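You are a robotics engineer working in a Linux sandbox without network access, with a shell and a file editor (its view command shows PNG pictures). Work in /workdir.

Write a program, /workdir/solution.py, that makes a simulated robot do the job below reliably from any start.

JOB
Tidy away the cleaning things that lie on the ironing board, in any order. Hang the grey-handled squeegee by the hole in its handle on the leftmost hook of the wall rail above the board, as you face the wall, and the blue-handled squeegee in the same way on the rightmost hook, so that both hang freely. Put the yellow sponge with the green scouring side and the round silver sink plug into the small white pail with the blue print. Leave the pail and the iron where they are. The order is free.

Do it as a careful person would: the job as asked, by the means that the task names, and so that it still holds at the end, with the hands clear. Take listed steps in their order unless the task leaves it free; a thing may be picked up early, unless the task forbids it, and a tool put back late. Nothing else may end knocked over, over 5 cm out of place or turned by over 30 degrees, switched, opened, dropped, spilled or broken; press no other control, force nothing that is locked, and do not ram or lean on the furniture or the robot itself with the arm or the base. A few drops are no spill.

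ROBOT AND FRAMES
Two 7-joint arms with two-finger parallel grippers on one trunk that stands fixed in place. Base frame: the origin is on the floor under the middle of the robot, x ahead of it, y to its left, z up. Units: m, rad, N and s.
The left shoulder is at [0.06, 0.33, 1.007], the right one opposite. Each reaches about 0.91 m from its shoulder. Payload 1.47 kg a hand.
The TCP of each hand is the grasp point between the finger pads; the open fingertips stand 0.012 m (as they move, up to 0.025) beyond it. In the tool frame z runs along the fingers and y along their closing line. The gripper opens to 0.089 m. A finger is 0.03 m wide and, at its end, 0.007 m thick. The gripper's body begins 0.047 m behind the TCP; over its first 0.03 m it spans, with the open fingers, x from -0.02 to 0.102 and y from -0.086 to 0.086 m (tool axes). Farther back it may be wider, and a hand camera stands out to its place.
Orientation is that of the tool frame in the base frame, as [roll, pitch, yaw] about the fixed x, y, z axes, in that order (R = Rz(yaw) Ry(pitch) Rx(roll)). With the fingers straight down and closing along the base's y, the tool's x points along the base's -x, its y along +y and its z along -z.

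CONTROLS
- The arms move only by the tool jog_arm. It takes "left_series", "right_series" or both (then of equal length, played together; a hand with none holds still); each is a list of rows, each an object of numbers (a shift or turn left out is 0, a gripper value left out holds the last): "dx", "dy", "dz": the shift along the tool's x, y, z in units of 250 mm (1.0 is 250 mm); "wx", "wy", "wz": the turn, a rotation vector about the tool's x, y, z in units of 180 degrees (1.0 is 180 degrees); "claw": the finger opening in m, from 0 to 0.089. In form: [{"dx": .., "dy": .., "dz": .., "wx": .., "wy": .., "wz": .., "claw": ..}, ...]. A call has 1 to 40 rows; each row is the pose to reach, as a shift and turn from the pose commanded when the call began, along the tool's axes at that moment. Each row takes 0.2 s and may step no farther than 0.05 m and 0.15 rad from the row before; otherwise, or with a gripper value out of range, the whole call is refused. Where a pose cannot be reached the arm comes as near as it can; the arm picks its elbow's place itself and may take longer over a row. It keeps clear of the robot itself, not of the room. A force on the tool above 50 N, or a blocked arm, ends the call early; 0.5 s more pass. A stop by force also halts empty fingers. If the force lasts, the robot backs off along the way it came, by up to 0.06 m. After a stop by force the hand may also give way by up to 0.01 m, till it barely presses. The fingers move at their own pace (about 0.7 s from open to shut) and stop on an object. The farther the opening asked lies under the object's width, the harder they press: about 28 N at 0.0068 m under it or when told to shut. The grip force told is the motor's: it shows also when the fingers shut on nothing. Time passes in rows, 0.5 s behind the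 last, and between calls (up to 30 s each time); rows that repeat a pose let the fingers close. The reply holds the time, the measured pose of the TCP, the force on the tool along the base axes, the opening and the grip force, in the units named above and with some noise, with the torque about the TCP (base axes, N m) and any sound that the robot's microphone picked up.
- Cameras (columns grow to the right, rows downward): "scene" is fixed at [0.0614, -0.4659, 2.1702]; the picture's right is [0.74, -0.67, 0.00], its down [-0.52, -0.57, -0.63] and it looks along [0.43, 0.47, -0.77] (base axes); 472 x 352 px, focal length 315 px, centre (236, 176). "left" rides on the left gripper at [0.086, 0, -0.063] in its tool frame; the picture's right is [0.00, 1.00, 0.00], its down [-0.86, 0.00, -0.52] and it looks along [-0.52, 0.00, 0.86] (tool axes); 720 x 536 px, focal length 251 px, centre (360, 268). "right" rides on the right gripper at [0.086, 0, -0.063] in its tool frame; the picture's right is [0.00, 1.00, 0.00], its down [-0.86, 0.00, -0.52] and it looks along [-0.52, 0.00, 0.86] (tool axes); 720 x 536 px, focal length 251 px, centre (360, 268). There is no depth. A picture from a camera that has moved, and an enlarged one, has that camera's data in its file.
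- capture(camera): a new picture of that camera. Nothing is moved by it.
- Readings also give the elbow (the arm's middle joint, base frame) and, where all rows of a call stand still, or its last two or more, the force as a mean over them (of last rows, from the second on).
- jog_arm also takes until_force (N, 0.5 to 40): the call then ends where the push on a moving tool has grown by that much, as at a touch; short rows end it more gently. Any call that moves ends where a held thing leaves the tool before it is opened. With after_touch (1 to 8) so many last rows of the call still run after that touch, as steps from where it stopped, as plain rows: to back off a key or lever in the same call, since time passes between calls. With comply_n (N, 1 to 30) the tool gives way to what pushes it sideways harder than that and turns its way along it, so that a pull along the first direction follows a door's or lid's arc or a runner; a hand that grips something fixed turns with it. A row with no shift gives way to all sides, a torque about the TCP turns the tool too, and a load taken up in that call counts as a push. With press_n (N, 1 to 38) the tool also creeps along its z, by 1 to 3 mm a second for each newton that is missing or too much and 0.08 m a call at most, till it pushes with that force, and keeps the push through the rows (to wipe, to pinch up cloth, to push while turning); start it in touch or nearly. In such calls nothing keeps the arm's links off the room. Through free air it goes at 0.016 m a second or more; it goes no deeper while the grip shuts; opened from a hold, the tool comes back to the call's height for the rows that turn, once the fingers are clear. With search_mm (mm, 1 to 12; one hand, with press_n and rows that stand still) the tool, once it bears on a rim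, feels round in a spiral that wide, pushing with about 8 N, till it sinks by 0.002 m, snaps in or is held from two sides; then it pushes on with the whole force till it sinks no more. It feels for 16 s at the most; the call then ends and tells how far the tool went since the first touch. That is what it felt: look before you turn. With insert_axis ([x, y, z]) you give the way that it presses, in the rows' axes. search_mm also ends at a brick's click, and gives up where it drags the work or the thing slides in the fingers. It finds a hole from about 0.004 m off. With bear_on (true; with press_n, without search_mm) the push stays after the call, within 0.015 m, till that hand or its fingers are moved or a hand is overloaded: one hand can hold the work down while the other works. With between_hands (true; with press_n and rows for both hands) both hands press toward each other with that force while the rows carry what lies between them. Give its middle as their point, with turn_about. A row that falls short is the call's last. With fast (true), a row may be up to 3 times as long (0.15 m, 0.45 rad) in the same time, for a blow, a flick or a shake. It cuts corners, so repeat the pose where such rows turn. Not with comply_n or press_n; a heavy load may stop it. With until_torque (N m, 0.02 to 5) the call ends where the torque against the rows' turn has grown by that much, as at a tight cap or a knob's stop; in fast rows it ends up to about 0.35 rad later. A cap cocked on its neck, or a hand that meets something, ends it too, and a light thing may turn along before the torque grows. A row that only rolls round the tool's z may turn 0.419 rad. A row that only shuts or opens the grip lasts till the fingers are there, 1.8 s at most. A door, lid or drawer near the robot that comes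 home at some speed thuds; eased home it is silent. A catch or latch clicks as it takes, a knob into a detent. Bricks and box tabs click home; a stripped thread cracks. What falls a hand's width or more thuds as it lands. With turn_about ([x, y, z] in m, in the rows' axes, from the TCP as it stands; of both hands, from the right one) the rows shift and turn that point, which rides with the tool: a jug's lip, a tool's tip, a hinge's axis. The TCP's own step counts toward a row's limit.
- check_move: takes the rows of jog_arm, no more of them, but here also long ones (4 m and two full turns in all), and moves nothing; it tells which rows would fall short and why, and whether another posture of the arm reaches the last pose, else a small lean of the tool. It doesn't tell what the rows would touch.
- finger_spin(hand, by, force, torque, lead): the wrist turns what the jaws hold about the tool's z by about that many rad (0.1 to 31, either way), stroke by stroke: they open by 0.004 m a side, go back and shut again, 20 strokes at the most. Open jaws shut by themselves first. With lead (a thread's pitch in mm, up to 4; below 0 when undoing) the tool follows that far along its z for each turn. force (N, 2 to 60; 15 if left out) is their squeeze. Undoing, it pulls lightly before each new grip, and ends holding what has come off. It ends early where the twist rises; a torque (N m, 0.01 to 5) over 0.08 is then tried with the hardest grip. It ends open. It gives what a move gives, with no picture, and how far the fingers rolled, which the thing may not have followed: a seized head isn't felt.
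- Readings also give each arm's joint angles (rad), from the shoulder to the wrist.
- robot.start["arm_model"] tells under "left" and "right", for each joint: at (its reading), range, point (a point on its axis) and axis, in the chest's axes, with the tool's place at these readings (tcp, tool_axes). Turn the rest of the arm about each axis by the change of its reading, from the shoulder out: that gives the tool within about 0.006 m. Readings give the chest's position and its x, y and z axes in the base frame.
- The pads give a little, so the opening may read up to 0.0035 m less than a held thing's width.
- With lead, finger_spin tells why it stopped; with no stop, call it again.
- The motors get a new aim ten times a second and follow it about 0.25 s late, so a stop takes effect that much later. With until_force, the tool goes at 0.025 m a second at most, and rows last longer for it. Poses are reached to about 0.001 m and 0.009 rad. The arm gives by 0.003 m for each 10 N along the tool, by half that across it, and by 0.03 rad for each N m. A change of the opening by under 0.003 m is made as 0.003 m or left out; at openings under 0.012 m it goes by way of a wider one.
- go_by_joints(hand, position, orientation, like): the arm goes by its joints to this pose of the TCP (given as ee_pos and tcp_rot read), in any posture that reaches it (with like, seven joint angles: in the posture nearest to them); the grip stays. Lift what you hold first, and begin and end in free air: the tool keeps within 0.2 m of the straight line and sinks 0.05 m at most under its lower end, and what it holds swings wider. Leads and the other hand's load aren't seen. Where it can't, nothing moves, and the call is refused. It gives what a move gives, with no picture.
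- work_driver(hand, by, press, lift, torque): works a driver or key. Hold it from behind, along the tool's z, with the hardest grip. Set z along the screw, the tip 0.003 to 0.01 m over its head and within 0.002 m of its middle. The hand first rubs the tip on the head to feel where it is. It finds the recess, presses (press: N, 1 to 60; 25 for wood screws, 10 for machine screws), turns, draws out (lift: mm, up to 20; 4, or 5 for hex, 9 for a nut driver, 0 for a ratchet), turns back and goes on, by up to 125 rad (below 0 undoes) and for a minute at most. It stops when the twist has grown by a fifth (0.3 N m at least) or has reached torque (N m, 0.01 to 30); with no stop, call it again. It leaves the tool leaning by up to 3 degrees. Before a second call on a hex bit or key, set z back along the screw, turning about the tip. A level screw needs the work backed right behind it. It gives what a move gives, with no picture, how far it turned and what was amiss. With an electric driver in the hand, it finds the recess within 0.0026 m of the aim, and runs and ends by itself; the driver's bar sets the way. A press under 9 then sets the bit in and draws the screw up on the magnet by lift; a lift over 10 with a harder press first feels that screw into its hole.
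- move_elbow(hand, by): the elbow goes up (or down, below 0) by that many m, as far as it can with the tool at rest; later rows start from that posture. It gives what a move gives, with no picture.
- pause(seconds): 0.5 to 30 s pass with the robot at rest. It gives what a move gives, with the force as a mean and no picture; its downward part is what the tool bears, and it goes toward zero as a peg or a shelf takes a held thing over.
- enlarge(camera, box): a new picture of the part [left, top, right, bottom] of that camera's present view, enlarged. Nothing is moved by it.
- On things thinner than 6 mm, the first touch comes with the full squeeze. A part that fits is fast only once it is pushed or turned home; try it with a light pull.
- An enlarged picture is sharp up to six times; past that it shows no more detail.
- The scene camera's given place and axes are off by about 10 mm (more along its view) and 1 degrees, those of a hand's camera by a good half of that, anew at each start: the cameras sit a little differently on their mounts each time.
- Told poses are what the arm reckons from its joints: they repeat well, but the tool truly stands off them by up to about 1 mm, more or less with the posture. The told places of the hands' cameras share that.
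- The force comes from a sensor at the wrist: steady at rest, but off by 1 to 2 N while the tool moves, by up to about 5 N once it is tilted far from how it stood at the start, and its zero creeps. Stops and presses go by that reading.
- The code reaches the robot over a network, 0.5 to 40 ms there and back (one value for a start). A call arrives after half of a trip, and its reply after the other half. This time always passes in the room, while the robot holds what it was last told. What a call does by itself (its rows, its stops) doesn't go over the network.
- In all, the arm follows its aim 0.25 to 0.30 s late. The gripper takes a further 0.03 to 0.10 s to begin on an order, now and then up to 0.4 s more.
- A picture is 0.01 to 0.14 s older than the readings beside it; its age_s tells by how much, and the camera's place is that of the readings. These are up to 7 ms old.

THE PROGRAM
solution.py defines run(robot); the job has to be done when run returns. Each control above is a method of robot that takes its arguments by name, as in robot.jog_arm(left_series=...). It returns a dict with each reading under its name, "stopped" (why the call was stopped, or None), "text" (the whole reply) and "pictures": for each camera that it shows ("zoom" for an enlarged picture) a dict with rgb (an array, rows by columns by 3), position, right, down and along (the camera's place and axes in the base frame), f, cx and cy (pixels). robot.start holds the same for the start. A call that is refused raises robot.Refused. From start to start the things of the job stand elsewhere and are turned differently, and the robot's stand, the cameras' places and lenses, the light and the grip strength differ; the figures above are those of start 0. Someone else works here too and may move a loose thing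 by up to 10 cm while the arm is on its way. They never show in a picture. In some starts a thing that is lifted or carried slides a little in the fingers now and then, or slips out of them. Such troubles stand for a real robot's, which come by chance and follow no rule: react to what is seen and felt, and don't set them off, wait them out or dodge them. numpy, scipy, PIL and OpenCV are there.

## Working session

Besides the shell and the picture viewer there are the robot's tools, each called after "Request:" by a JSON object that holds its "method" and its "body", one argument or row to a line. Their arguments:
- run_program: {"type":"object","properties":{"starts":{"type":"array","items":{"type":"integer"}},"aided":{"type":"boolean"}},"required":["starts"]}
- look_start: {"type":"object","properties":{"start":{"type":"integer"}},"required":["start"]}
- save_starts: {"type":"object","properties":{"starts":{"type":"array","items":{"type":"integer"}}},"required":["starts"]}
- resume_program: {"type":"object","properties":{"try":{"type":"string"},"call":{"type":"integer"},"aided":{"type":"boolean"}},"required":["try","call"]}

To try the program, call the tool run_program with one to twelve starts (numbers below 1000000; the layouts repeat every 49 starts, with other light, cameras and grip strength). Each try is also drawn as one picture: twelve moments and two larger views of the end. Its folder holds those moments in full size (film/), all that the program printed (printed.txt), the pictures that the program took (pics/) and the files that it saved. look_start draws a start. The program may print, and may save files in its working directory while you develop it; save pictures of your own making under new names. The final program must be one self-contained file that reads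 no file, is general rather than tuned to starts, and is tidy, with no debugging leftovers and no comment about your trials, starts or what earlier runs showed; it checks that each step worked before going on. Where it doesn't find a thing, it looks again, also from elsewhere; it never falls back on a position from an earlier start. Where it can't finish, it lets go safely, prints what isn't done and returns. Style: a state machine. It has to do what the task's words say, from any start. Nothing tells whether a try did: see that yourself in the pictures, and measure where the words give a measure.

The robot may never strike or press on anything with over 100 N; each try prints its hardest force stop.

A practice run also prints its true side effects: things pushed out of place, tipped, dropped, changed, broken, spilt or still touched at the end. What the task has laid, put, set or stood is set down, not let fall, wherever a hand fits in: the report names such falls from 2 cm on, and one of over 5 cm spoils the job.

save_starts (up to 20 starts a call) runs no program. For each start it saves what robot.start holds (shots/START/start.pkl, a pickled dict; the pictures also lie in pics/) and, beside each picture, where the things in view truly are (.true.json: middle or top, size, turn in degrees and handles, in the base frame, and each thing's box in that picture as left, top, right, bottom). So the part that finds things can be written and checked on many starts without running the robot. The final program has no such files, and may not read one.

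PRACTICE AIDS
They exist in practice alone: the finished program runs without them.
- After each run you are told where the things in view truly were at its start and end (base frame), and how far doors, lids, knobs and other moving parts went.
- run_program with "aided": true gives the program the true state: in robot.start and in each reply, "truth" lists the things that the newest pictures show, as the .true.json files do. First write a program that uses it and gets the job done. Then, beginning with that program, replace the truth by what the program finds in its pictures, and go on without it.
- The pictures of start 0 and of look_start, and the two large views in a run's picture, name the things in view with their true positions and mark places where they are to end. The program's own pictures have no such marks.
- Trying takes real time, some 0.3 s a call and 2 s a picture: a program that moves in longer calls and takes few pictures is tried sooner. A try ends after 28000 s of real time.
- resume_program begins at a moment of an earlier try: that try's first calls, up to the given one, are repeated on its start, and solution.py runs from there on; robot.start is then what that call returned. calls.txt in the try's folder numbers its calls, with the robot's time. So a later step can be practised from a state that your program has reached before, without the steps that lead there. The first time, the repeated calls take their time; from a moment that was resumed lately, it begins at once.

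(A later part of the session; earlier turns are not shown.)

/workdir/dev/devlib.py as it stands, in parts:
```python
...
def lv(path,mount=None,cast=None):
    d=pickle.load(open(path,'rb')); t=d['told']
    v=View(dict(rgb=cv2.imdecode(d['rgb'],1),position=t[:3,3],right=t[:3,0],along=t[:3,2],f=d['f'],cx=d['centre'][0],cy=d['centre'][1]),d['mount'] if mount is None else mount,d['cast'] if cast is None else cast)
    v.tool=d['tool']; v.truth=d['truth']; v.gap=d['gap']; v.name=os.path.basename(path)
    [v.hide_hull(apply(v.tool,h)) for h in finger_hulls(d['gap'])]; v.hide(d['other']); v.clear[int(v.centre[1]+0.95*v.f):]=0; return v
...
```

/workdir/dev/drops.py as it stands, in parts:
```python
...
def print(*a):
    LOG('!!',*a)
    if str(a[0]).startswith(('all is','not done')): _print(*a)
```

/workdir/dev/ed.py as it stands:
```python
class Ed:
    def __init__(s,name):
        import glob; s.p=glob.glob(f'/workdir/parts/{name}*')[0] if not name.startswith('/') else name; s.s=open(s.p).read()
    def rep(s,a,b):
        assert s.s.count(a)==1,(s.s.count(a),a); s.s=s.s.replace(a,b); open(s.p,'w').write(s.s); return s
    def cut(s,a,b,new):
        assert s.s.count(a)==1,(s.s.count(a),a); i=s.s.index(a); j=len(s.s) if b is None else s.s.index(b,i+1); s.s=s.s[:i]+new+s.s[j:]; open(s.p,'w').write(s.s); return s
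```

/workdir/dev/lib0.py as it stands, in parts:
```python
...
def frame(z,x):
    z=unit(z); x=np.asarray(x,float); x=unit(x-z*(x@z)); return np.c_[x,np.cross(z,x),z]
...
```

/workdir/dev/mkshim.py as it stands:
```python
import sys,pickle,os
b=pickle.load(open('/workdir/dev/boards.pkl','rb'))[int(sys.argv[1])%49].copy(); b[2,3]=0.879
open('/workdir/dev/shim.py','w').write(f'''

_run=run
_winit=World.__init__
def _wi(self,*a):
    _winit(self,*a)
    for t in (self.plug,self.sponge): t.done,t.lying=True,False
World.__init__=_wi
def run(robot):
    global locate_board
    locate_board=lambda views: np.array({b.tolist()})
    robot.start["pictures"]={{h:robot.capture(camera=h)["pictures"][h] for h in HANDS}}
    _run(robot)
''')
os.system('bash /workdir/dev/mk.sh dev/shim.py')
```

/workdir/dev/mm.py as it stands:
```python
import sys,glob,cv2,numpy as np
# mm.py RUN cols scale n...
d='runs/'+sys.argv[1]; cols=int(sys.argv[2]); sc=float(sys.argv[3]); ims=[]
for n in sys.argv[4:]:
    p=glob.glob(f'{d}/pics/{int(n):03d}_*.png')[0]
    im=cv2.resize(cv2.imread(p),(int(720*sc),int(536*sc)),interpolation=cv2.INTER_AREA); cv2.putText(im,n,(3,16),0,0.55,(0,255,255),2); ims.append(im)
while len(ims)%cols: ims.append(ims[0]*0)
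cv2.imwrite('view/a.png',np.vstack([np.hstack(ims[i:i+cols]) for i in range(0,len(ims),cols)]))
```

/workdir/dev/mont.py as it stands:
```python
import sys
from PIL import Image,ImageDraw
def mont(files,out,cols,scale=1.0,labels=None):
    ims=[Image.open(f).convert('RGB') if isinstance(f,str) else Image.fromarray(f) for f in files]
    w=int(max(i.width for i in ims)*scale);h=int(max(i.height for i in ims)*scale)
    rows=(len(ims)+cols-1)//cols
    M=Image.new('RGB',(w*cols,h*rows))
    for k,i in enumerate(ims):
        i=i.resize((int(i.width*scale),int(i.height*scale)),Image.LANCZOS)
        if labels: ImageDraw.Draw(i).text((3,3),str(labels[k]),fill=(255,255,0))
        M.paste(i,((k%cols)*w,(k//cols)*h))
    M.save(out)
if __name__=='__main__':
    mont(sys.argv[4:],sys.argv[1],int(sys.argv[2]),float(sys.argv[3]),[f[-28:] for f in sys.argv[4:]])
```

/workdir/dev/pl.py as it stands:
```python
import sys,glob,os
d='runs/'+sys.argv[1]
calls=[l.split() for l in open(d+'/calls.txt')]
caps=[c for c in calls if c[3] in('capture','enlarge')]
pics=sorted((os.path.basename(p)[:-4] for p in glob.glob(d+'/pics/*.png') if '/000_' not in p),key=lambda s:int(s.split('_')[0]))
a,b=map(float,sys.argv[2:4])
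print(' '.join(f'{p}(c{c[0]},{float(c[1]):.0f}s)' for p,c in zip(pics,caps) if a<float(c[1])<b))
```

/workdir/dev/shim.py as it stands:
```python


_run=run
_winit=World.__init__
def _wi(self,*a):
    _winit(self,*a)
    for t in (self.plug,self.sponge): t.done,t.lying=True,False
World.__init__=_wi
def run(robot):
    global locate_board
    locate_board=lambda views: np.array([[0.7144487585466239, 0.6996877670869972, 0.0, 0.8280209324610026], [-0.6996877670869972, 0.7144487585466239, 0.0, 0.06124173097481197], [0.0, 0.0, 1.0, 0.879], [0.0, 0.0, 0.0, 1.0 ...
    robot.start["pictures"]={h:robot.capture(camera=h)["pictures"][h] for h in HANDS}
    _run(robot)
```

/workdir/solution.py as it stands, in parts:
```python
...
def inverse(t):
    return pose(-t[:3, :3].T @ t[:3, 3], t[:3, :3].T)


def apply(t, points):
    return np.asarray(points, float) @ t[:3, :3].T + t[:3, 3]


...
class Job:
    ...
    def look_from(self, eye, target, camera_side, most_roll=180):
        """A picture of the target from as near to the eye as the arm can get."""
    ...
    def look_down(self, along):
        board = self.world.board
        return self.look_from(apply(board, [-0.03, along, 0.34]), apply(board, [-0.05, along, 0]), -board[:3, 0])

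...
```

```bash
cd /workdir; for r in 047_start352 048_start356 049_start361; do echo $r; grep "at pail\|^!!\|^> approach" runs/$r/log.txt | cut -c1-130; done; grep DROP runs/045_start361/log.txt runs/045_start352/log.txt runs/045_start356/log.txt; diff <(cat parts_046/p[1-9]*.py) <(cat parts/p[1-9]*.py) | grep -c '^>' ; python - <<'E'
import sys; sys.path.insert(0,'/workdir/dev')
from devlib import *
ims=[lv(f).rgb for r in('047_start352','048_start356','049_start361') for f in sorted(glob.glob(f'/workdir/runs/{r}/v*search_at_pail*.pkl'))[:3]]
mont(ims,'/workdir/view/a.png',3,0.45)
E
```

```text
047_start352
  # at pail 0.38 -0.01 [ 0.463 -0.105  0.929]
  # at pail 0.39 -0.009 [ 0.463 -0.105  0.929]
  # at pail 0.16 -0.007 [ 0.481 -0.119  0.931]
  # at pail 0.38 -0.009 [ 0.463 -0.104  0.929]
  # at pail 0.29 -0.005 [ 0.461 -0.111  0.925]
  # at pail 0.21 -0.047 [ 0.602 -0.099  0.929]
  # at pail 0.15 -0.004 [ 0.483 -0.127  0.92 ]
> approach t=1158 call 124 grey squeegee right lean 66 cost 3.1 
!! all is tidied away
048_start356
  # at pail 0.17 -0.01 [0.568 0.33  0.915]
  # at pail 0.23 -0.007 [0.565 0.331 0.929]
  # at pail 0.21 -0.006 [0.561 0.331 0.932]
  # at pail 0.16 -0.026 [0.503 0.271 0.933]
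  # at pail 0.17 -0.029 [0.525 0.265 0.937]
> approach t=1109 call 135 grey squeegee left lean 35 cost 8.9 shift
!! grasp: the left hand did not get there: stopped in row 6 (left hand): the held thing left the tool; the commanded pose is now t
!! the grey squeegee has slipped from the hand
> approach t=1192 call 181 grey squeegee left lean 18 cost 6.6 shift
> approach t=1255 call 213 grey squeegee left lean 66 cost 2.8 
!! all is tidied away
049_start361
  # at pail 0.37 -0.007 [ 0.549 -0.238  1.008]
> approach t=995 call 128 blue squeegee right lean 60 cost 2.0 
!! all is tidied away
runs/045_start361/log.txt:!! DROP sponge [ 0.076 -0.393  0.198]
runs/045_start361/log.txt:!! DROP blue squeegee [ 0.    -0.423  0.243]
runs/045_start352/log.txt:!! DROP sponge [ 0.073 -0.427  0.198]
runs/045_start352/log.txt:!! DROP grey squeegee [ 0.053 -0.547  0.216]
runs/045_start356/log.txt:!! DROP grey squeegee [ 0.03  -0.339  0.2  ]
runs/045_start356/log.txt:!! DROP blue squeegee [ 0.024 -0.785  0.205]
72
```

View /workdir/view/a.png

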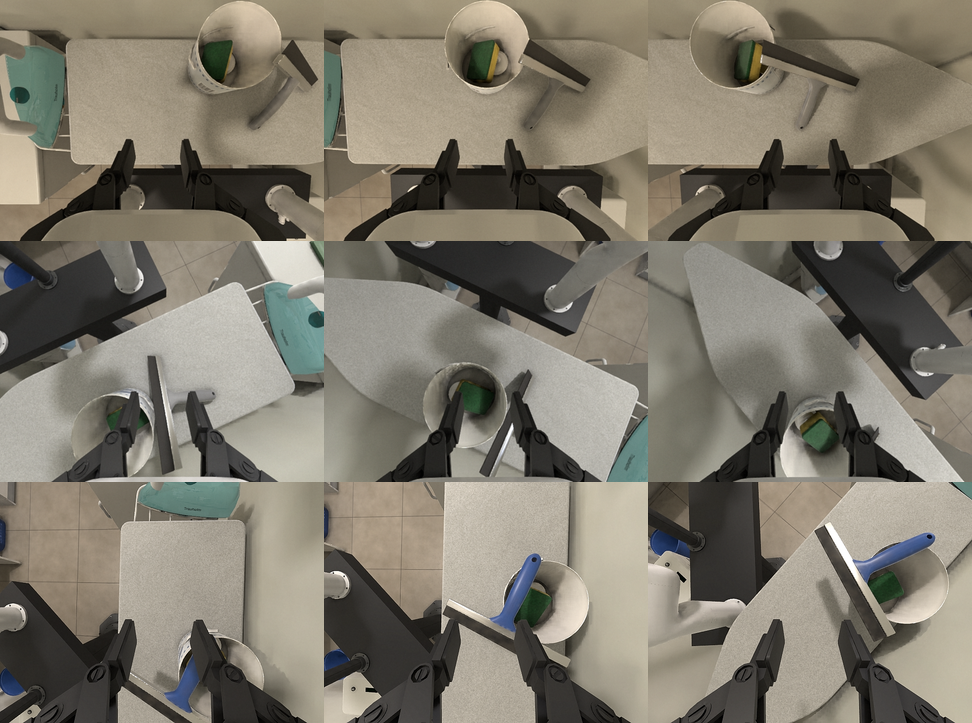

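```bash
cd /workdir && python - <<'E'
import sys; sys.path.insert(0,'dev')
from ed import Ed
Ed('p9').rep('''            along = apply(inverse(world.board), world.pail.frame[:3, 3])[1]
            views = [self.look_down(along + side) for side in (0.15, 0, -0.15)]
''','''            x, y, _ = apply(inverse(world.board), world.pail.frame[:3, 3])
            sights = [apply(world.board, [[-0.03, y + side, 0.34], [x, y + side / 2, 0.06]]) for side in (0.2, 0, -0.2)]
            views = [self.look_from(eye, target, -world.board[:3, 0]) for eye, target in sights]
''')
E
bash dev/final.sh && cp solution.py /tmp/clean.py && diff final_046.py solution.py | grep '^[<>]' | cut -c1-125 | grep '^>' ; python dev/mkshim.py 300
```

```text
UNDEFINED top self
unused local seek {'total'}
write-only attrs set()
1972 lines ok
> LAYER = 0.015
>         `lay` is the thing's pose on the plane before it is shifted and turned. A tall outline is matched in layers.
>         layers = np.round((flat[:, 2] - height) / LAYER).astype(int) * (np.ptp(flat[:, 2]) > 3 * LAYER)
>         maps = {layer: edge_maps(views, grid + layer * LAYER * plane[:3, 2], cell) for layer in set(layers)}
>             for (i, j), layer, run, weight in zip(cells, layers, runs, self.weights):
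>                 total += np.float32(weight) * maps[layer][run, i:i + rows, j:j + columns]
> def propped_lay(side, degrees):
>     """A squeegee on its handle's end and one end of its blade, with the other end propped up."""
>     return SQUEEGEE_SHAPE.lay @ turn(side * np.radians(degrees) * unit([-0.149, side * 0.123, -0.004]))
> 
> 
> LAYS_AT_PAIL = [pose(PAIL_HEIGHT * Z) @ SQUEEGEE_SHAPE.lay,
>                 *(propped_lay(side, degrees) for side in (1, -1) for degrees in (22, 36, 48))]
> ROUND_THE_PAIL = [-0.22, -0.22], [0.22, 0.22]
> PROPPED_PLAY = np.array([0.005, 0.005, 0.005, 0.06, 0.06, 0.04])
>     def sight(self, views, shape, frame, quality):
>         """A sighting of the outline counts only as far as the thing's detail and colour are there, too."""
>         if shape.detail:
>             quality = min(quality, 3.5 * shape.detail.quality(views, frame, 0.0012))
>         return Sighting(shape.credit * quality * (self.coloured(views, apply(frame, shape.marks)) > 0.7), shape, frame)
> 
>                 sightings.append(self.sight(views, shape, frame, quality))
>     def find_at_pail(self, thing, views):
>         """Seeks a squeegee that has fallen on the pail or against it."""
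>         best = 1.3 * thing.least_quality
>         for lay in LAYS_AT_PAIL:
>             for _, guess in SQUEEGEE.seek(views, self.pail.frame, *ROUND_THE_PAIL, 0.004, thing.shape.angles, 4, lay):
>                 frame = SQUEEGEE.fit(views, guess, PROPPED_PLAY, 0.0012, pivot=-thing.shape.lay[:3, 3])
>                 quality = thing.sight(views, thing.shape, frame, SQUEEGEE.quality(views, frame, 0.0012)).quality
>                 touches = abs(room_round(moved_balls(frame, thing.shape.balls), [self.pail_body()])) < 0.015
>                 if quality > best and touches:
>                     best, thing.frame, thing.hung = quality, frame, False
> 
>     def pail_body(self):
>         """The pail as an obstacle; its handle stands out from it."""
>         return Column(self.pail.frame[:3, 3], PAIL_RADIUS + 0.01, self.pail.frame[2, 3] + PAIL_HEIGHT)
> 
>         return [self.pail_body() if thing is self.pail else Balls(thing.balls())
>         """The obstacles for a move down to this thing. Where it lies level, its grips keep the hand off the board."""
>         top = Touchable(self.top()) if thing.frame[2, 2] > 0.999 else self.top()
>         return self.room() + [top] + self.loose(thing)
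> def way_up(frame):
>     """The way straight off a thing that lies in this pose, for each metre of height."""
>     return frame[:3, 2] / frame[2, 2]
> 
> 
> def descent(target, up=Z):
>     return [pose(height * up) @ target for height in np.linspace(HOVER, 0, 5)]
>     paths = [descent(frame @ grip.pose, way_up(frame)) for frame in frames for grip in grips]
> # The shifts and turns of a thing, in the tool frame, that the closing fingers do not put right.
> ALONG_THE_PADS = np.array([1, 0, 1, 0, 1, 0])
> 
>         return self.search_at_pail
> 
>     def search_at_pail(self):
>         """A squeegee that neither lies flat nor hangs may lean on the pail."""
>         world = self.world
>         missing = [thing for thing in self.left_to_do() if thing.frame is None and thing.hook is not None]
>         if missing and world.pail.frame is not None:
>             self.use(self.rig.nearest_arm(world.pail.frame[:3, 3]))
>             x, y, _ = apply(inverse(world.board), world.pail.frame[:3, 3])
>             sights = [apply(world.board, [[-0.03, y + side, 0.34], [x, y + side / 2, 0.06]]) for side in (0.2, 0, -0.2)]
>             views = [self.look_from(eye, target, -world.board[:3, 0]) for eye, target in sights]
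>             for thing in missing:
>                 world.find_at_pail(thing, views)
>             target, up = thing.frame @ self.plan.grip.pose, way_up(thing.frame)
>             above = pose((arm.aim[2, 3] - target[2, 3]) * up) @ target
>             if arm.lower(pose(height * up) @ target, TOUCH) > 0.004:
>         off_plan = untwist(inverse(arm.pose) @ thing.frame @ grip.pose)
>         self.take_load(twist(off_plan * ALONG_THE_PADS) @ inverse(grip.pose))
>         arm.move(pose(0.02 * way_up(thing.frame)) @ arm.aim, step=0.007)
>         arm.move(pose((HOVER - 0.02) * way_up(thing.frame)) @ arm.aim)
```

Request:
{"method": "resume_program", "body": {
  "try": "042_start300",
  "call": 795
}}

```text
start 300: the program ran to its end; ended at 1684 s after 311 calls; force stops 0; side effects: squeegee was dropped, not set down; squeegee was dropped, not set down; tub drain plug was dropped, not set down; plug was let fall 13 cm into its place; picture: runs/050_start300/film.png
truly, at the start (base frame, m): plug middle [0.24, 0.034, 0.893], turned -90.0 degrees; yogurt pail middle [0.442, 0.163, 0.937], turned 6.0 degrees; squeegee middle [0.351, 0.415, 0.892], turned 179.0 degrees; left laundry hook rail hook top [0.59, 0.2, 1.555], turned -90.0 degrees; squeegee middle [0.348, -0.128, 0.892], turned 174.0 degrees; right laundry hook rail hook top [0.59, -0.3, 1.555], turned -90.0 degrees; sponge middle [0.22, 0.148, 0.895], turned 35.0 degrees; pail handle middle [0.447, 0.116, 0.949], turned to -0.0 degrees (shut 0.0, open 200.0); wool wash bottle middle [0.406, 0.657, 1.465], turned -117.0 degrees; wool wash bottle middle [0.502, 0.656, 1.465], turned -98.0 degrees; iron heat dial middle [0.375, 0.643, 0.939], turned to 0.0 degrees (shut 0.0,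 open 270.0)
truly, at the end (base frame, m): yogurt pail middle [0.446, 0.168, 0.937], turned 7.0 degrees; squeegee middle [0.585, 0.2, 1.472], turned 90.0 degrees; left laundry hook rail hook top [0.59, 0.2, 1.555], turned -90.0 degrees; squeegee middle [0.585, -0.3, 1.472], turned 89.0 degrees; right laundry hook rail hook top [0.59, -0.3, 1.555], turned -90.0 degrees; sponge middle [0.44, 0.171, 0.92], turned -93.0 degrees; wool wash bottle middle [0.406, 0.657, 1.465], turned -117.0 degrees; cedar balls box middle [0.397, 0.768, 1.43], turned -93.0 degrees; iron heat dial middle [0.375, 0.643, 0.939], turned to 0.0 degrees (shut 0.0, open 270.0); wool wash bottle middle [0.502, 0.656, 1.465], turned -98.0 degrees; cedar balls box middle [0.477, 0.769, 1.43], turned -89.0 degrees; iron middle [0.36, 0.643, 0.936], turned 0.0 degrees
truly, parts that move: pail handle turns from 0 (shut) to 200 (open) degrees: -0 at the start, -0 to -0 on the way, -0 at the end; iron heat dial turns from 0 (shut) to 270 (open) degrees: 0 at the start, 0 to 0 on the way, 0 at the end
all is tidied away
```

```bash
cd /workdir && grep DROP runs/042_start300/log.txt; grep "at pail" runs/050_start300/log.txt | sort -k4 -r | head -2; bash dev/final.sh && cmp solution.py /tmp/clean.py && grep -n "note(\|TR\.\|truth\|open(\|pickle\|LOG" solution.py; tail -4 solution.py
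```

```text
!! DROP sink plug [-0.087 -0.537  0.165]
!! DROP sink plug [ 0.093 -0.396  0.167]
!! DROP sponge [-0.02  -0.428  0.189]
!! DROP sponge [ 0.009 -0.397  0.176]
!! DROP blue squeegee [ 0.029 -0.598  0.521]
!! DROP blue squeegee [ 0.066 -0.809  0.597]
!! DROP grey squeegee [ 0.053 -0.519  0.382]
  # at pail 0.28 -0.008 [0.452 0.022 0.929]
  # at pail 0.28 -0.008 [0.452 0.022 0.929]
UNDEFINED top self
unused local seek {'total'}
write-only attrs set()
1972 lines ok


def run(robot):
    Job(robot).run()
```

Request:
{"method": "run_program", "body": {
  "starts": [509,520,524,536,512,516,508,531,499,523,493,504],
  "aided": false
}}

```text
start 509: the program ran to its end; ended at 988 s after 642 calls; force stops 0; side effects: none; picture: runs/051_start509/film.png
truly, at the start (base frame, m): plug middle [0.457, -0.076, 0.893], turned 168.0 degrees; yogurt pail middle [0.68, -0.03, 0.937], turned -90.0 degrees; squeegee middle [0.546, 0.261, 0.892], turned -154.0 degrees; left laundry hook rail hook top [0.84, 0.25, 1.555], turned -90.0 degrees; squeegee middle [0.581, -0.262, 0.892], turned 6.0 degrees; right laundry hook rail hook top [0.84, -0.25, 1.555], turned -90.0 degrees; sponge middle [0.49, 0.05, 0.895], turned 0.0 degrees; iron heat dial middle [0.625, 0.499, 0.939], turned to 0.0 degrees (shut 0.0, open 270.0)
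truly, at the end (base frame, m): yogurt pail middle [0.681, -0.03, 0.937], turned -90.0 degrees; squeegee middle [0.836, 0.25, 1.472], turned 83.0 degrees; left laundry hook rail hook top [0.84, 0.25, 1.555], turned -90.0 degrees; squeegee middle [0.835, -0.25, 1.472], turned 89.0 degrees; right laundry hook rail hook top [0.84, -0.25, 1.555], turned -90.0 degrees; sponge middle [0.683, -0.032, 0.919], turned -150.0 degrees
truly, parts that move: iron heat dial turns from 0 (shut) to 270 (open) degrees: 0 at the start, 0 to 0 on the way, 0 at the end; pail handle turns from 0 (shut) to 200 (open) degrees: -0 at the start, -0 to -0 on the way, -0 at the end
sight_hook: the left arm finds no free way
sight_hook: the left arm finds no free way
sight_hook: the left arm finds no free way
sight_hook: the left arm finds no free way
sight_hook: the left arm finds no free way
sight_hook: the left arm finds no free way
sight_hook: the left arm finds no free way
sight_hook: the left arm finds no free way
choose: not seen or out of reach: grey squeegee
swing: the left hand did not get there: out of reach
recover: the left hand is held on its way back
confirm: the grey squeegee is not seen where it belongs
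grasp: the fingers did not close on the grey squeegee
all is tidied away

start 520: the program ran to its end; ended at 674 s after 479 calls; force stops 0; side effects: none; picture: runs/051_start520/film.png
truly, at the start (base frame, m): plug middle [0.256, -0.13, 0.893], turned -90.0 degrees; yogurt pail middle [0.492, -0.048, 0.937], turned -175.0 degrees; squeegee middle [0.47, 0.237, 0.892], turned -111.0 degrees; left laundry hook rail hook top [0.79, 0.1, 1.555], turned -90.0 degrees; squeegee middle [0.354, -0.281, 0.892], turned -180.0 degrees; right laundry hook rail hook top [0.79, -0.4, 1.555], turned -90.0 degrees; sponge middle [0.271, -0.025, 0.895], turned 82.0 degrees; iron heat dial middle [0.391, 0.479, 0.939], turned to 0.0 degrees (shut 0.0, open 270.0); iron middle [0.376, 0.479, 0.936], turned 0.0 degrees; wool wash bottle middle [0.606, 0.557, 1.465], turned -117.0 degrees
truly, at the end (base frame, m): yogurt pail middle [0.492, -0.048, 0.937], turned -175.0 degrees; squeegee middle [0.785, 0.1, 1.472], turned 89.0 degrees; left laundry hook rail hook top [0.79, 0.1, 1.555], turned -90.0 degrees; squeegee middle [0.785, -0.4, 1.472], turned 90.0 degrees; right laundry hook rail hook top [0.79, -0.4, 1.555], turned -90.0 degrees; sponge middle [0.503, -0.049, 0.914], turned 32.0 degrees; iron heat dial middle [0.391, 0.479, 0.939], turned to 0.0 degrees (shut 0.0, open 270.0); iron middle [0.376, 0.479, 0.936], turned 0.0 degrees
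truly, parts that move: iron heat dial turns from 0 (shut) to 270 (open) degrees: 0 at the start, 0 to 0 on the way, 0 at the end; pail handle turns from 0 (shut) to 200 (open) degrees: -0 at the start, -0 to -0 on the way, -0 at the end
the way to the sponge is planned anew
grasp: the right hand did not get there: stopped in row 1 (right hand): the held thing left the tool; the commanded pose is now the measured one
the blue squeegee has slipped from the hand
all is tidied away

start 524: the program ran to its end; ended at 646 s after 476 calls; force stops 0; side effects: none; picture: runs/051_start524/film.png
truly, at the start (base frame, m): plug middle [0.259, -0.13, 0.893], turned -90.0 degrees; yogurt pail middle [0.449, -0.05, 0.937], turned -90.0 degrees; squeegee middle [0.313, 0.223, 0.892], turned -63.0 degrees; left laundry hook rail hook top [0.79, 0.1, 1.555], turned -90.0 degrees; squeegee middle [0.379, -0.28, 0.892], turned -90.0 degrees; right laundry hook rail hook top [0.79, -0.4, 1.555], turned -90.0 degrees; sponge middle [0.245, -0.019, 0.895], turned -53.0 degrees; iron heat dial middle [0.394, 0.479, 0.939], turned to 0.0 degrees (shut 0.0, open 270.0); iron middle [0.379, 0.479, 0.936], turned 0.0 degrees; pail handle middle [0.402, -0.05, 0.949], turned to -0.0 degrees (shut 0.0, open 200.0)
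truly, at the end (base frame, m): yogurt pail middle [0.449, -0.05, 0.937], turned -90.0 degrees; squeegee middle [0.785, 0.1, 1.472], turned 89.0 degrees; left laundry hook rail hook top [0.79, 0.1, 1.555], turned -90.0 degrees; squeegee middle [0.785, -0.4, 1.472], turned 90.0 degrees; right laundry hook rail hook top [0.79, -0.4, 1.555], turned -90.0 degrees; sponge middle [0.46, -0.046, 0.915], turned -113.0 degrees; iron middle [0.379, 0.479, 0.936], turned 0.0 degrees
truly, parts that move: iron heat dial turns from 0 (shut) to 270 (open) degrees: 0 at the start, 0 to 0 on the way, 0 at the end; pail handle turns from 0 (shut) to 200 (open) degrees: -0 at the start, -0 to -0 on the way, -0 at the end
all is tidied away

start 536: the program ran to its end; ended at 660 s after 470 calls; force stops 0; side effects: none; picture: runs/051_start536/film.png
truly, at the start (base frame, m): plug middle [0.255, -0.04, 0.893], turned -3.0 degrees; yogurt pail middle [0.436, 0.028, 0.937], turned -53.0 degrees; squeegee middle [0.444, 0.306, 0.892], turned -80.0 degrees; left laundry hook rail hook top [0.79, 0.2, 1.555], turned -90.0 degrees; squeegee middle [0.37, -0.219, 0.892], turned -7.0 degrees; right laundry hook rail hook top [0.79, -0.3, 1.555], turned -90.0 degrees; sponge middle [0.227, 0.322, 0.895], turned 120.0 degrees; iron heat dial middle [0.378, 0.579, 0.939], turned to 0.0 degrees (shut 0.0, open 270.0); iron middle [0.363, 0.579, 0.936], turned 0.0 degrees; pail handle middle [0.398, 0.0, 0.949], turned to -0.0 degrees (shut 0.0, open 200.0)
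truly, at the end (base frame, m): yogurt pail middle [0.436, 0.028, 0.937], turned -53.0 degrees; squeegee middle [0.785, 0.2, 1.472], turned 90.0 degrees; left laundry hook rail hook top [0.79, 0.2, 1.555], turned -90.0 degrees; squeegee middle [0.785, -0.3, 1.472], turned 90.0 degrees; right laundry hook rail hook top [0.79, -0.3, 1.555], turned -90.0 degrees; sponge middle [0.441, 0.021, 0.918], turned 127.0 degrees; iron heat dial middle [0.378, 0.579, 0.939], turned to 0.0 degrees (shut 0.0, open 270.0); iron middle [0.363, 0.579, 0.936], turned 0.0 degrees
truly, parts that move: iron heat dial turns from 0 (shut) to 270 (open) degrees: 0 at the start, 0 to 0 on the way, 0 at the end; pail handle turns from 0 (shut) to 200 (open) degrees: -0 at the start, -0 to -0 on the way, -0 at the end
all is tidied away

start 512: the program ran to its end; ended at 946 s after 607 calls; force stops 0; side effects: squeegee on the floor; picture: runs/051_start512/film.png
truly, at the start (base frame, m): plug middle [0.263, -0.083, 0.893], turned -8.0 degrees; yogurt pail middle [0.483, 0.05, 0.937], turned -90.0 degrees; squeegee middle [0.415, 0.358, 0.892], turned -141.0 degrees; left laundry hook rail hook top [0.79, 0.2, 1.555], turned -90.0 degrees; squeegee middle [0.413, -0.18, 0.892], turned -90.0 degrees; right laundry hook rail hook top [0.79, -0.3, 1.555], turned -90.0 degrees; sponge middle [0.292, 0.057, 0.895], turned -173.0 degrees; iron heat dial middle [0.428, 0.579, 0.939], turned to 0.0 degrees (shut 0.0, open 270.0); pail handle middle [0.436, 0.05, 0.949], turned to -0.0 degrees (shut 0.0, open 200.0); iron middle [0.413, 0.579, 0.936], turned 0.0 degrees
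truly, at the end (base frame, m): plug middle [0.469, 0.073, 0.897], turned -98.0 degrees; yogurt pail middle [0.483, 0.05, 0.937], turned -90.0 degrees; squeegee middle [0.785, 0.2, 1.472], turned 90.0 degrees; left laundry hook rail hook top [0.79, 0.2, 1.555], turned -90.0 degrees; squeegee middle [0.576, -0.179, 0.012], turned 171.0 degrees; right laundry hook rail hook top [0.79, -0.3, 1.555], turned -90.0 degrees; sponge middle [0.487, 0.056, 0.921], turned 93.0 degrees; iron heat dial middle [0.428, 0.579, 0.939], turned to 0.0 degrees (shut 0.0, open 270.0)
truly, parts that move: iron heat dial turns from 0 (shut) to 270 (open) degrees: 0 at the start, 0 to 0 on the way, 0 at the end; pail handle turns from 0 (shut) to 200 (open) degrees: -0 at the start, -0 to -0 on the way, -0 at the end
sight_hook: the right hand did not get there: stopped in row 29 (right hand): the held thing left the tool; the commanded pose is now the measured one
the blue squeegee has slipped from the hand
choose: not seen or out of reach: blue squeegee
choose: not seen or out of reach: blue squeegee
choose: not seen or out of reach: blue squeegee
choose: not seen or out of reach: blue squeegee
not done: blue squeegee

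start 516: the program ran to its end; ended at 561 s after 414 calls; force stops 0; side effects: none; picture: runs/051_start516/film.png
truly, at the start (base frame, m): plug middle [0.293, -0.001, 0.893], turned -78.0 degrees; yogurt pail middle [0.465, 0.086, 0.937], turned 175.0 degrees; squeegee middle [0.288, 0.321, 0.892], turned -83.0 degrees; left laundry hook rail hook top [0.79, 0.2, 1.555], turned -90.0 degrees; squeegee middle [0.393, -0.221, 0.892], turned 19.0 degrees; right laundry hook rail hook top [0.79, -0.3, 1.555], turned -90.0 degrees; sponge middle [0.303, 0.118, 0.895], turned -106.0 degrees; pail handle middle [0.469, 0.133, 0.949], turned to -0.0 degrees (shut 0.0, open 200.0); iron heat dial middle [0.376, 0.579, 0.939], turned to 0.0 degrees (shut 0.0, open 270.0); iron middle [0.361, 0.579, 0.936], turned 0.0 degrees
truly, at the end (base frame, m): yogurt pail middle [0.465, 0.086, 0.937], turned 175.0 degrees; squeegee middle [0.785, 0.2, 1.472], turned 89.0 degrees; left laundry hook rail hook top [0.79, 0.2, 1.555], turned -90.0 degrees; squeegee middle [0.785, -0.3, 1.472], turned 89.0 degrees; right laundry hook rail hook top [0.79, -0.3, 1.555], turned -90.0 degrees; sponge middle [0.467, 0.086, 0.919], turned -118.0 degrees; iron heat dial middle [0.376, 0.579, 0.939], turned to 0.0 degrees (shut 0.0, open 270.0); iron middle [0.361, 0.579, 0.936], turned 0.0 degrees
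truly, parts that move: pail handle turns from 0 (shut) to 200 (open) degrees: -0 at the start, -0 to -0 on the way, -0 at the end; iron heat dial turns from 0 (shut) to 270 (open) degrees: 0 at the start, 0 to 0 on the way, 0 at the end
the way to the sponge is planned anew
all is tidied away

start 508: the program ran to its end; ended at 878 s after 611 calls; force stops 0; side effects: none; picture: runs/051_start508/film.png
truly, at the start (base frame, m): plug middle [0.245, -0.324, 0.893], turned -139.0 degrees; yogurt pail middle [0.592, -0.284, 0.937], turned -134.0 degrees; squeegee middle [0.747, -0.103, 0.892], turned -21.0 degrees; left laundry hook rail hook top [0.7, -0.276, 1.555], turned -135.0 degrees; squeegee middle [0.329, -0.442, 0.892], turned -135.0 degrees; right laundry hook rail hook top [0.346, -0.629, 1.555], turned -135.0 degrees; sponge middle [0.469, -0.094, 0.895], turned 49.0 degrees; pail handle middle [0.558, -0.25, 0.949], turned to -0.0 degrees (shut 0.0, open 200.0); ironing board middle [0.471, -0.3, 0.439], turned -135.0 degrees
truly, at the end (base frame, m): plug middle [0.621, -0.291, 0.897], turned 36.0 degrees; yogurt pail middle [0.592, -0.284, 0.937], turned -134.0 degrees; squeegee middle [0.697, -0.272, 1.472], turned 44.0 degrees; left laundry hook rail hook top [0.7, -0.276, 1.555], turned -135.0 degrees; squeegee middle [0.343, -0.626, 1.472], turned 45.0 degrees; right laundry hook rail hook top [0.346, -0.629, 1.555], turned -135.0 degrees; sponge middle [0.585, -0.289, 0.918], turned 22.0 degrees
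truly, parts that move: pail handle turns from 0 (shut) to 200 (open) degrees: -0 at the start, -0 to -0 on the way, -0 at the end; iron heat dial turns from 0 (shut) to 270 (open) degrees: 0 at the start, 0 to 0 on the way, 0 at the end
grasp: the right hand did not get there: stopped in row 5 (right hand): the held thing left the tool; the commanded pose is now the measured one
the sink plug has slipped from the hand
grasp: the right hand did not get there: stopped in row 5 (right hand): the held thing left the tool; the commanded pose is now the measured one
the blue squeegee has slipped from the hand
grasp: the right hand did not get there: stopped in row 4 (right hand): the held thing left the tool; the commanded pose is now the measured one
the blue squeegee has slipped from the hand
all is tidied away

start 531: the program ran to its end; ended at 640 s after 479 calls; force stops 0; side effects: none; picture: runs/051_start531/film.png
truly, at the start (base frame, m): plug middle [0.317, -0.12, 0.893], turned -12.0 degrees; yogurt pail middle [0.612, -0.138, 0.937], turned -135.0 degrees; squeegee middle [0.779, 0.042, 0.892], turned 94.0 degrees; left laundry hook rail hook top [0.7, -0.276, 1.555], turned -135.0 degrees; squeegee middle [0.421, -0.295, 0.892], turned 31.0 degrees; right laundry hook rail hook top [0.346, -0.629, 1.555], turned -135.0 degrees; sponge middle [0.672, 0.236, 0.895], turned -148.0 degrees; pail handle middle [0.578, -0.105, 0.949], turned to -0.0 degrees (shut 0.0, open 200.0)
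truly, at the end (base frame, m): yogurt pail middle [0.612, -0.138, 0.937], turned -135.0 degrees; squeegee middle [0.697, -0.272, 1.472], turned 43.0 degrees; left laundry hook rail hook top [0.7, -0.276, 1.555], turned -135.0 degrees; squeegee middle [0.343, -0.626, 1.472], turned 44.0 degrees; right laundry hook rail hook top [0.346, -0.629, 1.555], turned -135.0 degrees; sponge middle [0.608, -0.147, 0.914], turned 120.0 degrees
truly, parts that move: pail handle turns from 0 (shut) to 200 (open) degrees: -0 at the start, -0 to -0 on the way, -0 at the end; iron heat dial turns from 0 (shut) to 270 (open) degrees: 0 at the start, 0 to 0 on the way, 0 at the end
all is tidied away

start 499: the program ran to its end; ended at 646 s after 470 calls; force stops 0; side effects: none; picture: runs/051_start499/film.png
truly, at the start (base frame, m): plug middle [0.334, -0.018, 0.893], turned -105.0 degrees; yogurt pail middle [0.562, 0.045, 0.937], turned 116.0 degrees; squeegee middle [0.393, 0.313, 0.892], turned 30.0 degrees; left laundry hook rail hook top [0.69, 0.0, 1.555], turned -90.0 degrees; squeegee middle [0.367, -0.213, 0.892], turned -4.0 degrees; right laundry hook rail hook top [0.69, -0.5, 1.555], turned -90.0 degrees; sponge middle [0.315, 0.097, 0.895], turned -71.0 degrees; wool wash bottle middle [0.506, 0.457, 1.465], turned -117.0 degrees; cedar balls box middle [0.497, 0.568, 1.43], turned -93.0 degrees; wool wash bottle middle [0.602, 0.456, 1.465], turned -98.0 degrees; iron heat dial middle [0.475, 0.541, 0.939], turned to 0.0 degrees (shut 0.0, open 270.0); cedar balls box middle [0.577, 0.569, 1.43], turned -89.0 degrees; iron middle [0.46, 0.541, 0.936], turned 0.0 degrees; ironing starch bottle middle [0.505, 0.675, 1.47], turned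 -75.0 degrees
truly, at the end (base frame, m): yogurt pail middle [0.562, 0.045, 0.937], turned 116.0 degrees; squeegee middle [0.685, 0.0, 1.472], turned 89.0 degrees; left laundry hook rail hook top [0.69, 0.0, 1.555], turned -90.0 degrees; squeegee middle [0.685, -0.5, 1.472], turned 90.0 degrees; right laundry hook rail hook top [0.69, -0.5, 1.555], turned -90.0 degrees; sponge middle [0.565, 0.047, 0.92], turned -149.0 degrees; cedar balls box middle [0.497, 0.568, 1.43], turned -93.0 degrees; wool wash bottle middle [0.506, 0.457, 1.465], turned -117.0 degrees; ironing starch bottle middle [0.505, 0.675, 1.47], turned -75.0 degrees; stain bars box middle [0.49, 0.78, 1.397], turned -90.0 degrees
truly, parts that move: iron heat dial turns from 0 (shut) to 270 (open) degrees: 0 at the start, 0 to 0 on the way, 0 at the end; pail handle turns from 0 (shut) to 200 (open) degrees: -0 at the start, -0 to -0 on the way, -0 at the end
all is tidied away

start 523: the program ran to its end; ended at 669 s after 494 calls; force stops 0; side effects: none; picture: runs/051_start523/film.png
truly, at the start (base frame, m): plug middle [0.316, -0.05, 0.893], turned 12.0 degrees; yogurt pail middle [0.53, 0.041, 0.937], turned -90.0 degrees; squeegee middle [0.43, 0.302, 0.892], turned 169.0 degrees; left laundry hook rail hook top [0.69, 0.0, 1.555], turned -90.0 degrees; squeegee middle [0.5, -0.192, 0.892], turned -87.0 degrees; right laundry hook rail hook top [0.69, -0.5, 1.555], turned -90.0 degrees; sponge middle [0.349, 0.08, 0.895], turned 106.0 degrees; wool wash bottle middle [0.506, 0.457, 1.465], turned -117.0 degrees; cedar balls box middle [0.497, 0.568, 1.43], turned -93.0 degrees; wool wash bottle middle [0.602, 0.456, 1.465], turned -98.0 degrees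; cedar balls box middle [0.577, 0.569, 1.43], turned -89.0 degrees; iron heat dial middle [0.475, 0.57, 0.939], turned to 0.0 degrees (shut 0.0, open 270.0); pail handle middle [0.483, 0.041, 0.949], turned to -0.0 degrees (shut 0.0, open 200.0); iron middle [0.46, 0.57, 0.936], turned 0.0 degrees; ironing starch bottle middle [0.505, 0.675, 1.47], turned -75.0 degrees
truly, at the end (base frame, m): plug middle [0.532, 0.069, 0.897], turned -107.0 degrees; yogurt pail middle [0.53, 0.041, 0.937], turned -90.0 degrees; squeegee middle [0.685, 0.0, 1.472], turned 89.0 degrees; left laundry hook rail hook top [0.69, 0.0, 1.555], turned -90.0 degrees; squeegee middle [0.685, -0.5, 1.472], turned 89.0 degrees; right laundry hook rail hook top [0.69, -0.5, 1.555], turned -90.0 degrees; sponge middle [0.544, 0.042, 0.919], turned 63.0 degrees; cedar balls box middle [0.497, 0.568, 1.43], turned -93.0 degrees; wool wash bottle middle [0.506, 0.457, 1.465], turned -117.0 degrees; ironing starch bottle middle [0.505, 0.675, 1.47], turned -75.0 degrees
truly, parts that move: iron heat dial turns from 0 (shut) to 270 (open) degrees: 0 at the start, 0 to 0 on the way, 0 at the end; pail handle turns from 0 (shut) to 200 (open) degrees: -0 at the start, -0 to -0 on the way, -0 at the end
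all is tidied away

start 493: the program ran to its end; ended at 804 s after 551 calls; force stops 0; side effects: none; picture: runs/051_start493/film.png
truly, at the start (base frame, m): plug middle [0.307, -0.013, 0.893], turned 175.0 degrees; yogurt pail middle [0.56, 0.084, 0.937], turned -73.0 degrees; squeegee middle [0.511, 0.345, 0.892], turned -72.0 degrees; left laundry hook rail hook top [0.69, 0.1, 1.555], turned -90.0 degrees; squeegee middle [0.47, -0.194, 0.892], turned 6.0 degrees; right laundry hook rail hook top [0.69, -0.4, 1.555], turned -90.0 degrees; sponge middle [0.326, 0.098, 0.895], turned -12.0 degrees; wool wash bottle middle [0.506, 0.557, 1.465], turned -117.0 degrees; wool wash bottle middle [0.602, 0.556, 1.465], turned -98.0 degrees; pail handle middle [0.515, 0.071, 0.949], turned to -0.0 degrees (shut 0.0, open 200.0); cedar balls box middle [0.497, 0.668, 1.43], turned -93.0 degrees; iron heat dial middle [0.475, 0.614, 0.939], turned to 0.0 degrees (shut 0.0, open 270.0)
truly, at the end (base frame, m): yogurt pail middle [0.56, 0.084, 0.937], turned -73.0 degrees; squeegee middle [0.685, 0.1, 1.472], turned 89.0 degrees; left laundry hook rail hook top [0.69, 0.1, 1.555], turned -90.0 degrees; squeegee middle [0.685, -0.4, 1.472], turned 89.0 degrees; right laundry hook rail hook top [0.69, -0.4, 1.555], turned -90.0 degrees; sponge middle [0.567, 0.083, 0.921], turned -146.0 degrees; cedar balls box middle [0.497, 0.668, 1.43], turned -93.0 degrees; wool wash bottle middle [0.506, 0.557, 1.465], turned -117.0 degrees
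truly, parts that move: pail handle turns from 0 (shut) to 200 (open) degrees: -0 at the start, -0 to -0 on the way, -0 at the end; iron heat dial turns from 0 (shut) to 270 (open) degrees: 0 at the start, 0 to 0 on the way, 0 at the end
align: the hand met something over the grey squeegee
all is tidied away

start 504: the program ran to its end; ended at 563 s after 419 calls; force stops 0; side effects: none; picture: runs/051_start504/film.png
truly, at the start (base frame, m): plug middle [0.35, -0.027, 0.893], turned 173.0 degrees; yogurt pail middle [0.58, -0.012, 0.937], turned -90.0 degrees; squeegee middle [0.436, 0.265, 0.892], turned 107.0 degrees; left laundry hook rail hook top [0.74, 0.25, 1.555], turned -90.0 degrees; squeegee middle [0.479, -0.2, 0.892], turned 179.0 degrees; right laundry hook rail hook top [0.74, -0.25, 1.555], turned -90.0 degrees; sponge middle [0.39, 0.068, 0.895], turned 0.0 degrees; iron heat dial middle [0.525, 0.517, 0.939], turned to 0.0 degrees (shut 0.0, open 270.0); iron middle [0.51, 0.517, 0.936], turned 0.0 degrees
truly, at the end (base frame, m): yogurt pail middle [0.58, -0.012, 0.937], turned -90.0 degrees; squeegee middle [0.735, 0.25, 1.472], turned 89.0 degrees; left laundry hook rail hook top [0.74, 0.25, 1.555], turned -90.0 degrees; squeegee middle [0.735, -0.25, 1.472], turned 90.0 degrees; right laundry hook rail hook top [0.74, -0.25, 1.555], turned -90.0 degrees; sponge middle [0.579, -0.013, 0.919], turned 34.0 degrees
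truly, parts that move: iron heat dial turns from 0 (shut) to 270 (open) degrees: 0 at the start, 0 to 0 on the way, 0 at the end; pail handle turns from 0 (shut) to 200 (open) degrees: -0 at the start, -0 to -0 on the way, -0 at the end
all is tidied away
```

```bash
cd /workdir && cp solution.py final_051.py && cp -r parts parts_051 && python dev/pl.py 051_start509 380 990 | sed 's/_left/L/g;s/_right/R/g;s/_zoom/Z/g'; echo; python dev/pl.py 051_start512 230 520 | sed 's/_left/L/g;s/_right/R/g;s/_zoom/Z/g'
```

```text
273L(c236,385s) 281L(c243,403s) 286L(c248,411s) 291L(c252,417s) 295L(c256,423s) 302Z(c263,431s) 305Z(c266,434s) 309Z(c269,438s) 312Z(c272,442s) 316L(c276,449s) 324L(c283,466s) 332R(c291,488s) 337R(c295,495s) 341R(c299,500s) 349R(c307,512s) 357R(c314,530s) 365R(c322,543s) 370R(c326,549s) 374R(c330,554s) 381Z(c337,563s) 385Z(c341,572s) 388Z(c344,575s) 392Z(c347,578s) 394Z(c349,580s) 397Z(c352,585s) 400Z(c355,588s) 409Z(c364,596s) 413Z(c368,599s) 417Z(c372,603s) 421Z(c376,606s) 426Z(c380,610s) 430Z(c384,614s) 434Z(c388,618s) 438Z(c392,622s) 444Z(c398,628s) 456Z(c410,640s) 461Z(c414,644s) 465Z(c418,649s) 469Z(c422,653s) 485R(c438,670s) 492R(c444,682s) 498R(c450,691s) 507L(c459,710s) 511L(c462,714s) 516L(c467,724s) 520L(c471,730s) 524L(c475,736s) 531Z(c482,744s) 545Z(c495,758s) 548Z(c498,760s) 551Z(c501,763s) 553Z(c503,765s) 556Z(c506,770s) 559Z(c509,774s) 565Z(c515,779s) 569Z(c519,783s) 573Z(c523,787s) 578Z(c527,791s) 582Z(c531,795s) 587Z(c536,799s) 593Z(c542,805s) 605L(c554,820s) 612L(c561,831s) 616L(c564,835s) 621L(c569,844s) 626L(c574,849s) 636R(c584,866s) 641R(c589,872s) 650L(c597,899s) 654L(c601,906s) 658L(c605,911s) 668L(c615,930s) 672L(c618,934s) 680R(c626,948s) 685R(c631,954s) 691L(c637,974s) 694L(c640,978s)

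184R(c155,249s) 188R(c159,255s) 193R(c163,261s) 197R(c167,266s) 205Z(c174,275s) 214R(c182,291s) 217R(c185,294s) 228L(c195,310s) 231L(c198,314s) 243R(c209,337s) 247R(c212,342s) 256L(c220,359s) 259L(c223,362s) 263L(c227,366s) 272L(c235,385s) 276L(c239,391s) 280L(c243,396s) 289L(c251,413s) 297L(c258,430s) 303L(c264,442s) 308L(c268,448s) 312L(c272,453s) 319Z(c279,462s) 333Z(c292,477s) 336Z(c295,480s) 339Z(c298,482s) 341Z(c300,484s) 344Z(c303,488s) 347Z(c306,492s) 356Z(c314,499s) 360Z(c318,502s) 364Z(c322,506s) 368Z(c326,509s) 372Z(c330,513s) 376Z(c334,517s)
```

```bash
cd /workdir && python dev/mm.py 051_start509 5 0.37 302 316 524 531 559 582 587 593 605 612 621 650 658 668 691; sed -n '536,556p' runs/051_start509/calls.txt | tr '\n' ';'
```

```text
536 799.2 s enlarge;537 800.6 s jog_arm;538 801.6 s pause;539 802.8 s jog_arm;540 803.8 s pause;541 805.3 s pause;542 805.3 s enlarge;543 806.8 s jog_arm;544 807.8 s jog_arm;545 809.3 s pause;546 810.2 s jog_arm;547 811.1 s jog_arm;548 812.6 s pause;549 814.0 s jog_arm;550 816.0 s jog_arm;551 816.7 s jog_arm;552 819.2 s pause;553 820.3 s pause;554 820.3 s capture;555 822.5 s jog_arm;556 823.9 s go_by_joints;
```

View /workdir/view/a.png

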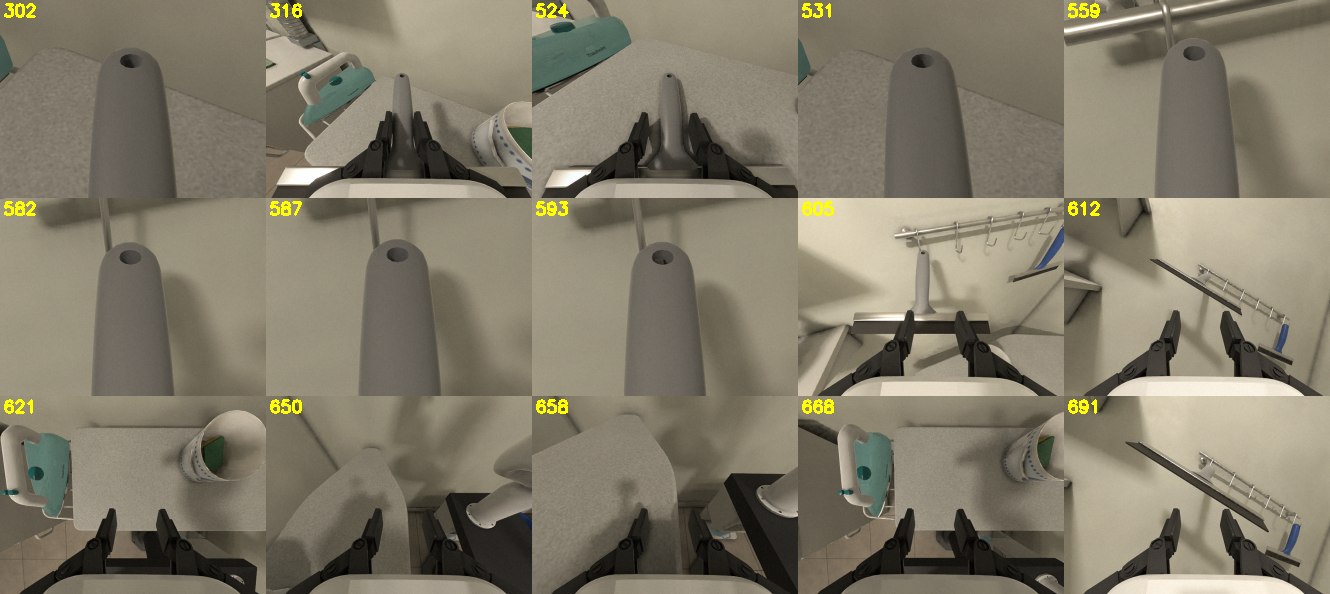

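```bash
cd /workdir && python - <<'E'
import sys,glob; sys.path.insert(0,'dev')
from mont import mont
from PIL import Image
import numpy as np
d='runs/051_start509/'
ims=[np.array(Image.open(f).convert('RGB').resize((400,300))) for f in [glob.glob(d+'pics/616*.png')[0],glob.glob(d+'pics/694*.png')[0]]]+[np.array(Image.open(d+'film.png').convert('RGB').crop((50,600,590,1000)).resize((400,300)))]
mont(ims,'view/a.png',3)
E
cat > solution.py <<'E'
def run(robot):
    print(robot.start["text"][:1100])
E
```

```text
(no output)
```

View /workdir/view/a.png

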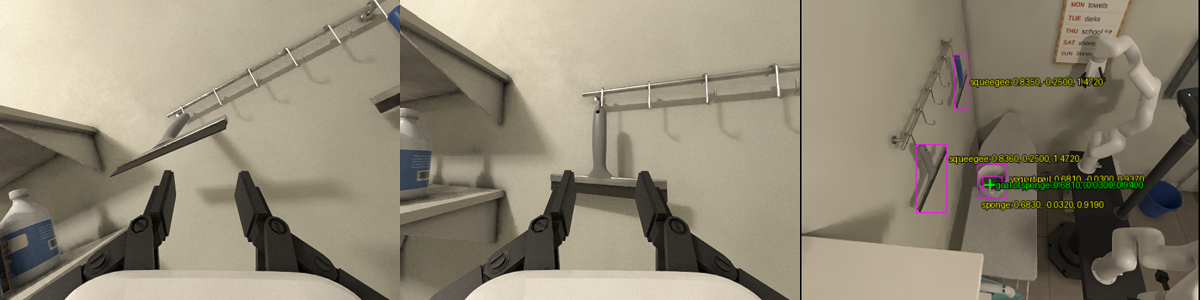

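Request:
{"method": "resume_program", "body": {
  "try": "051_start509",
  "call": 543
}}

```text
start 509: the program ran to its end; ended at 807 s after 0 calls; force stops 0; side effects: squeegee is still touched; picture: runs/052_start509/film.png
truly, at the start (base frame, m): plug middle [0.457, -0.076, 0.893], turned 168.0 degrees; yogurt pail middle [0.68, -0.03, 0.937], turned -90.0 degrees; squeegee middle [0.546, 0.261, 0.892], turned -154.0 degrees; left laundry hook rail hook top [0.84, 0.25, 1.555], turned -90.0 degrees; squeegee middle [0.581, -0.262, 0.892], turned 6.0 degrees; right laundry hook rail hook top [0.84, -0.25, 1.555], turned -90.0 degrees; sponge middle [0.49, 0.05, 0.895], turned 0.0 degrees; iron heat dial middle [0.625, 0.499, 0.939], turned to 0.0 degrees (shut 0.0, open 270.0)
truly, at the end (base frame, m): plug middle [0.706, -0.017, 0.897], turned -132.0 degrees; yogurt pail middle [0.681, -0.03, 0.937], turned -90.0 degrees; squeegee middle [0.76, 0.269, 1.525], turned 77.0 degrees; left laundry hook rail hook top [0.84, 0.25, 1.555], turned -90.0 degrees; squeegee middle [0.835, -0.25, 1.472], turned 89.0 degrees; right laundry hook rail hook top [0.84, -0.25, 1.555], turned -90.0 degrees; sponge middle [0.683, -0.032, 0.919], turned -150.0 degrees
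truly, parts that move: iron heat dial turns from 0 (shut) to 270 (open) degrees: 0 at the start, 0 to 0 on the way, 0 at the end; pail handle turns from 0 (shut) to 200 (open) degrees: -0 at the start, -0 to -0 on the way, -0 at the end
clock: 806.8
left_ee_pos: [0.7309, 0.2758, 1.5271]
left_tcp_rot: [-1.064, -1.416, -2.315]
left_ft_force: [-6.6, 2.2, -0.9]
left_ft_torque: [-0.12, -0.25, -0.04]
left_finger_gap: 0.0282
left_finger_force: 27.6
left_joint angles: [-0.461, 0.278, 0.709, 1.101, 0.148, 0.187, -0.461]
left_elbow: [0.182, 0.3522, 1.2782]
right_ee_pos: [0.2202, -0.5215, 1.2467]
right_tcp_rot: [3.141, 0.002, 2.271]
right_ft_force: [0.4, -0.1, -0.2]
right_ft_torque: [0.01, 0.06, 0.01]
right_finger_gap: 0.0531
right_finger_force: 0.1
right_joint angles: [-2.105, -0.766, 0.501, 1.67, 0.405, 2.133, 2.508]
right_elbow: [0.1681, -0.197, 1.25]
left joints allow a turn about the tool's z of: [3.142, -3.84]
chest position: [-0.0004, 0.0, 1.0068]
chest axes: [[1.0, 0.0, 0.0003], [0.0, 1.0, -0.0001], [-0.0003, 0.0001, 1.0]]
```

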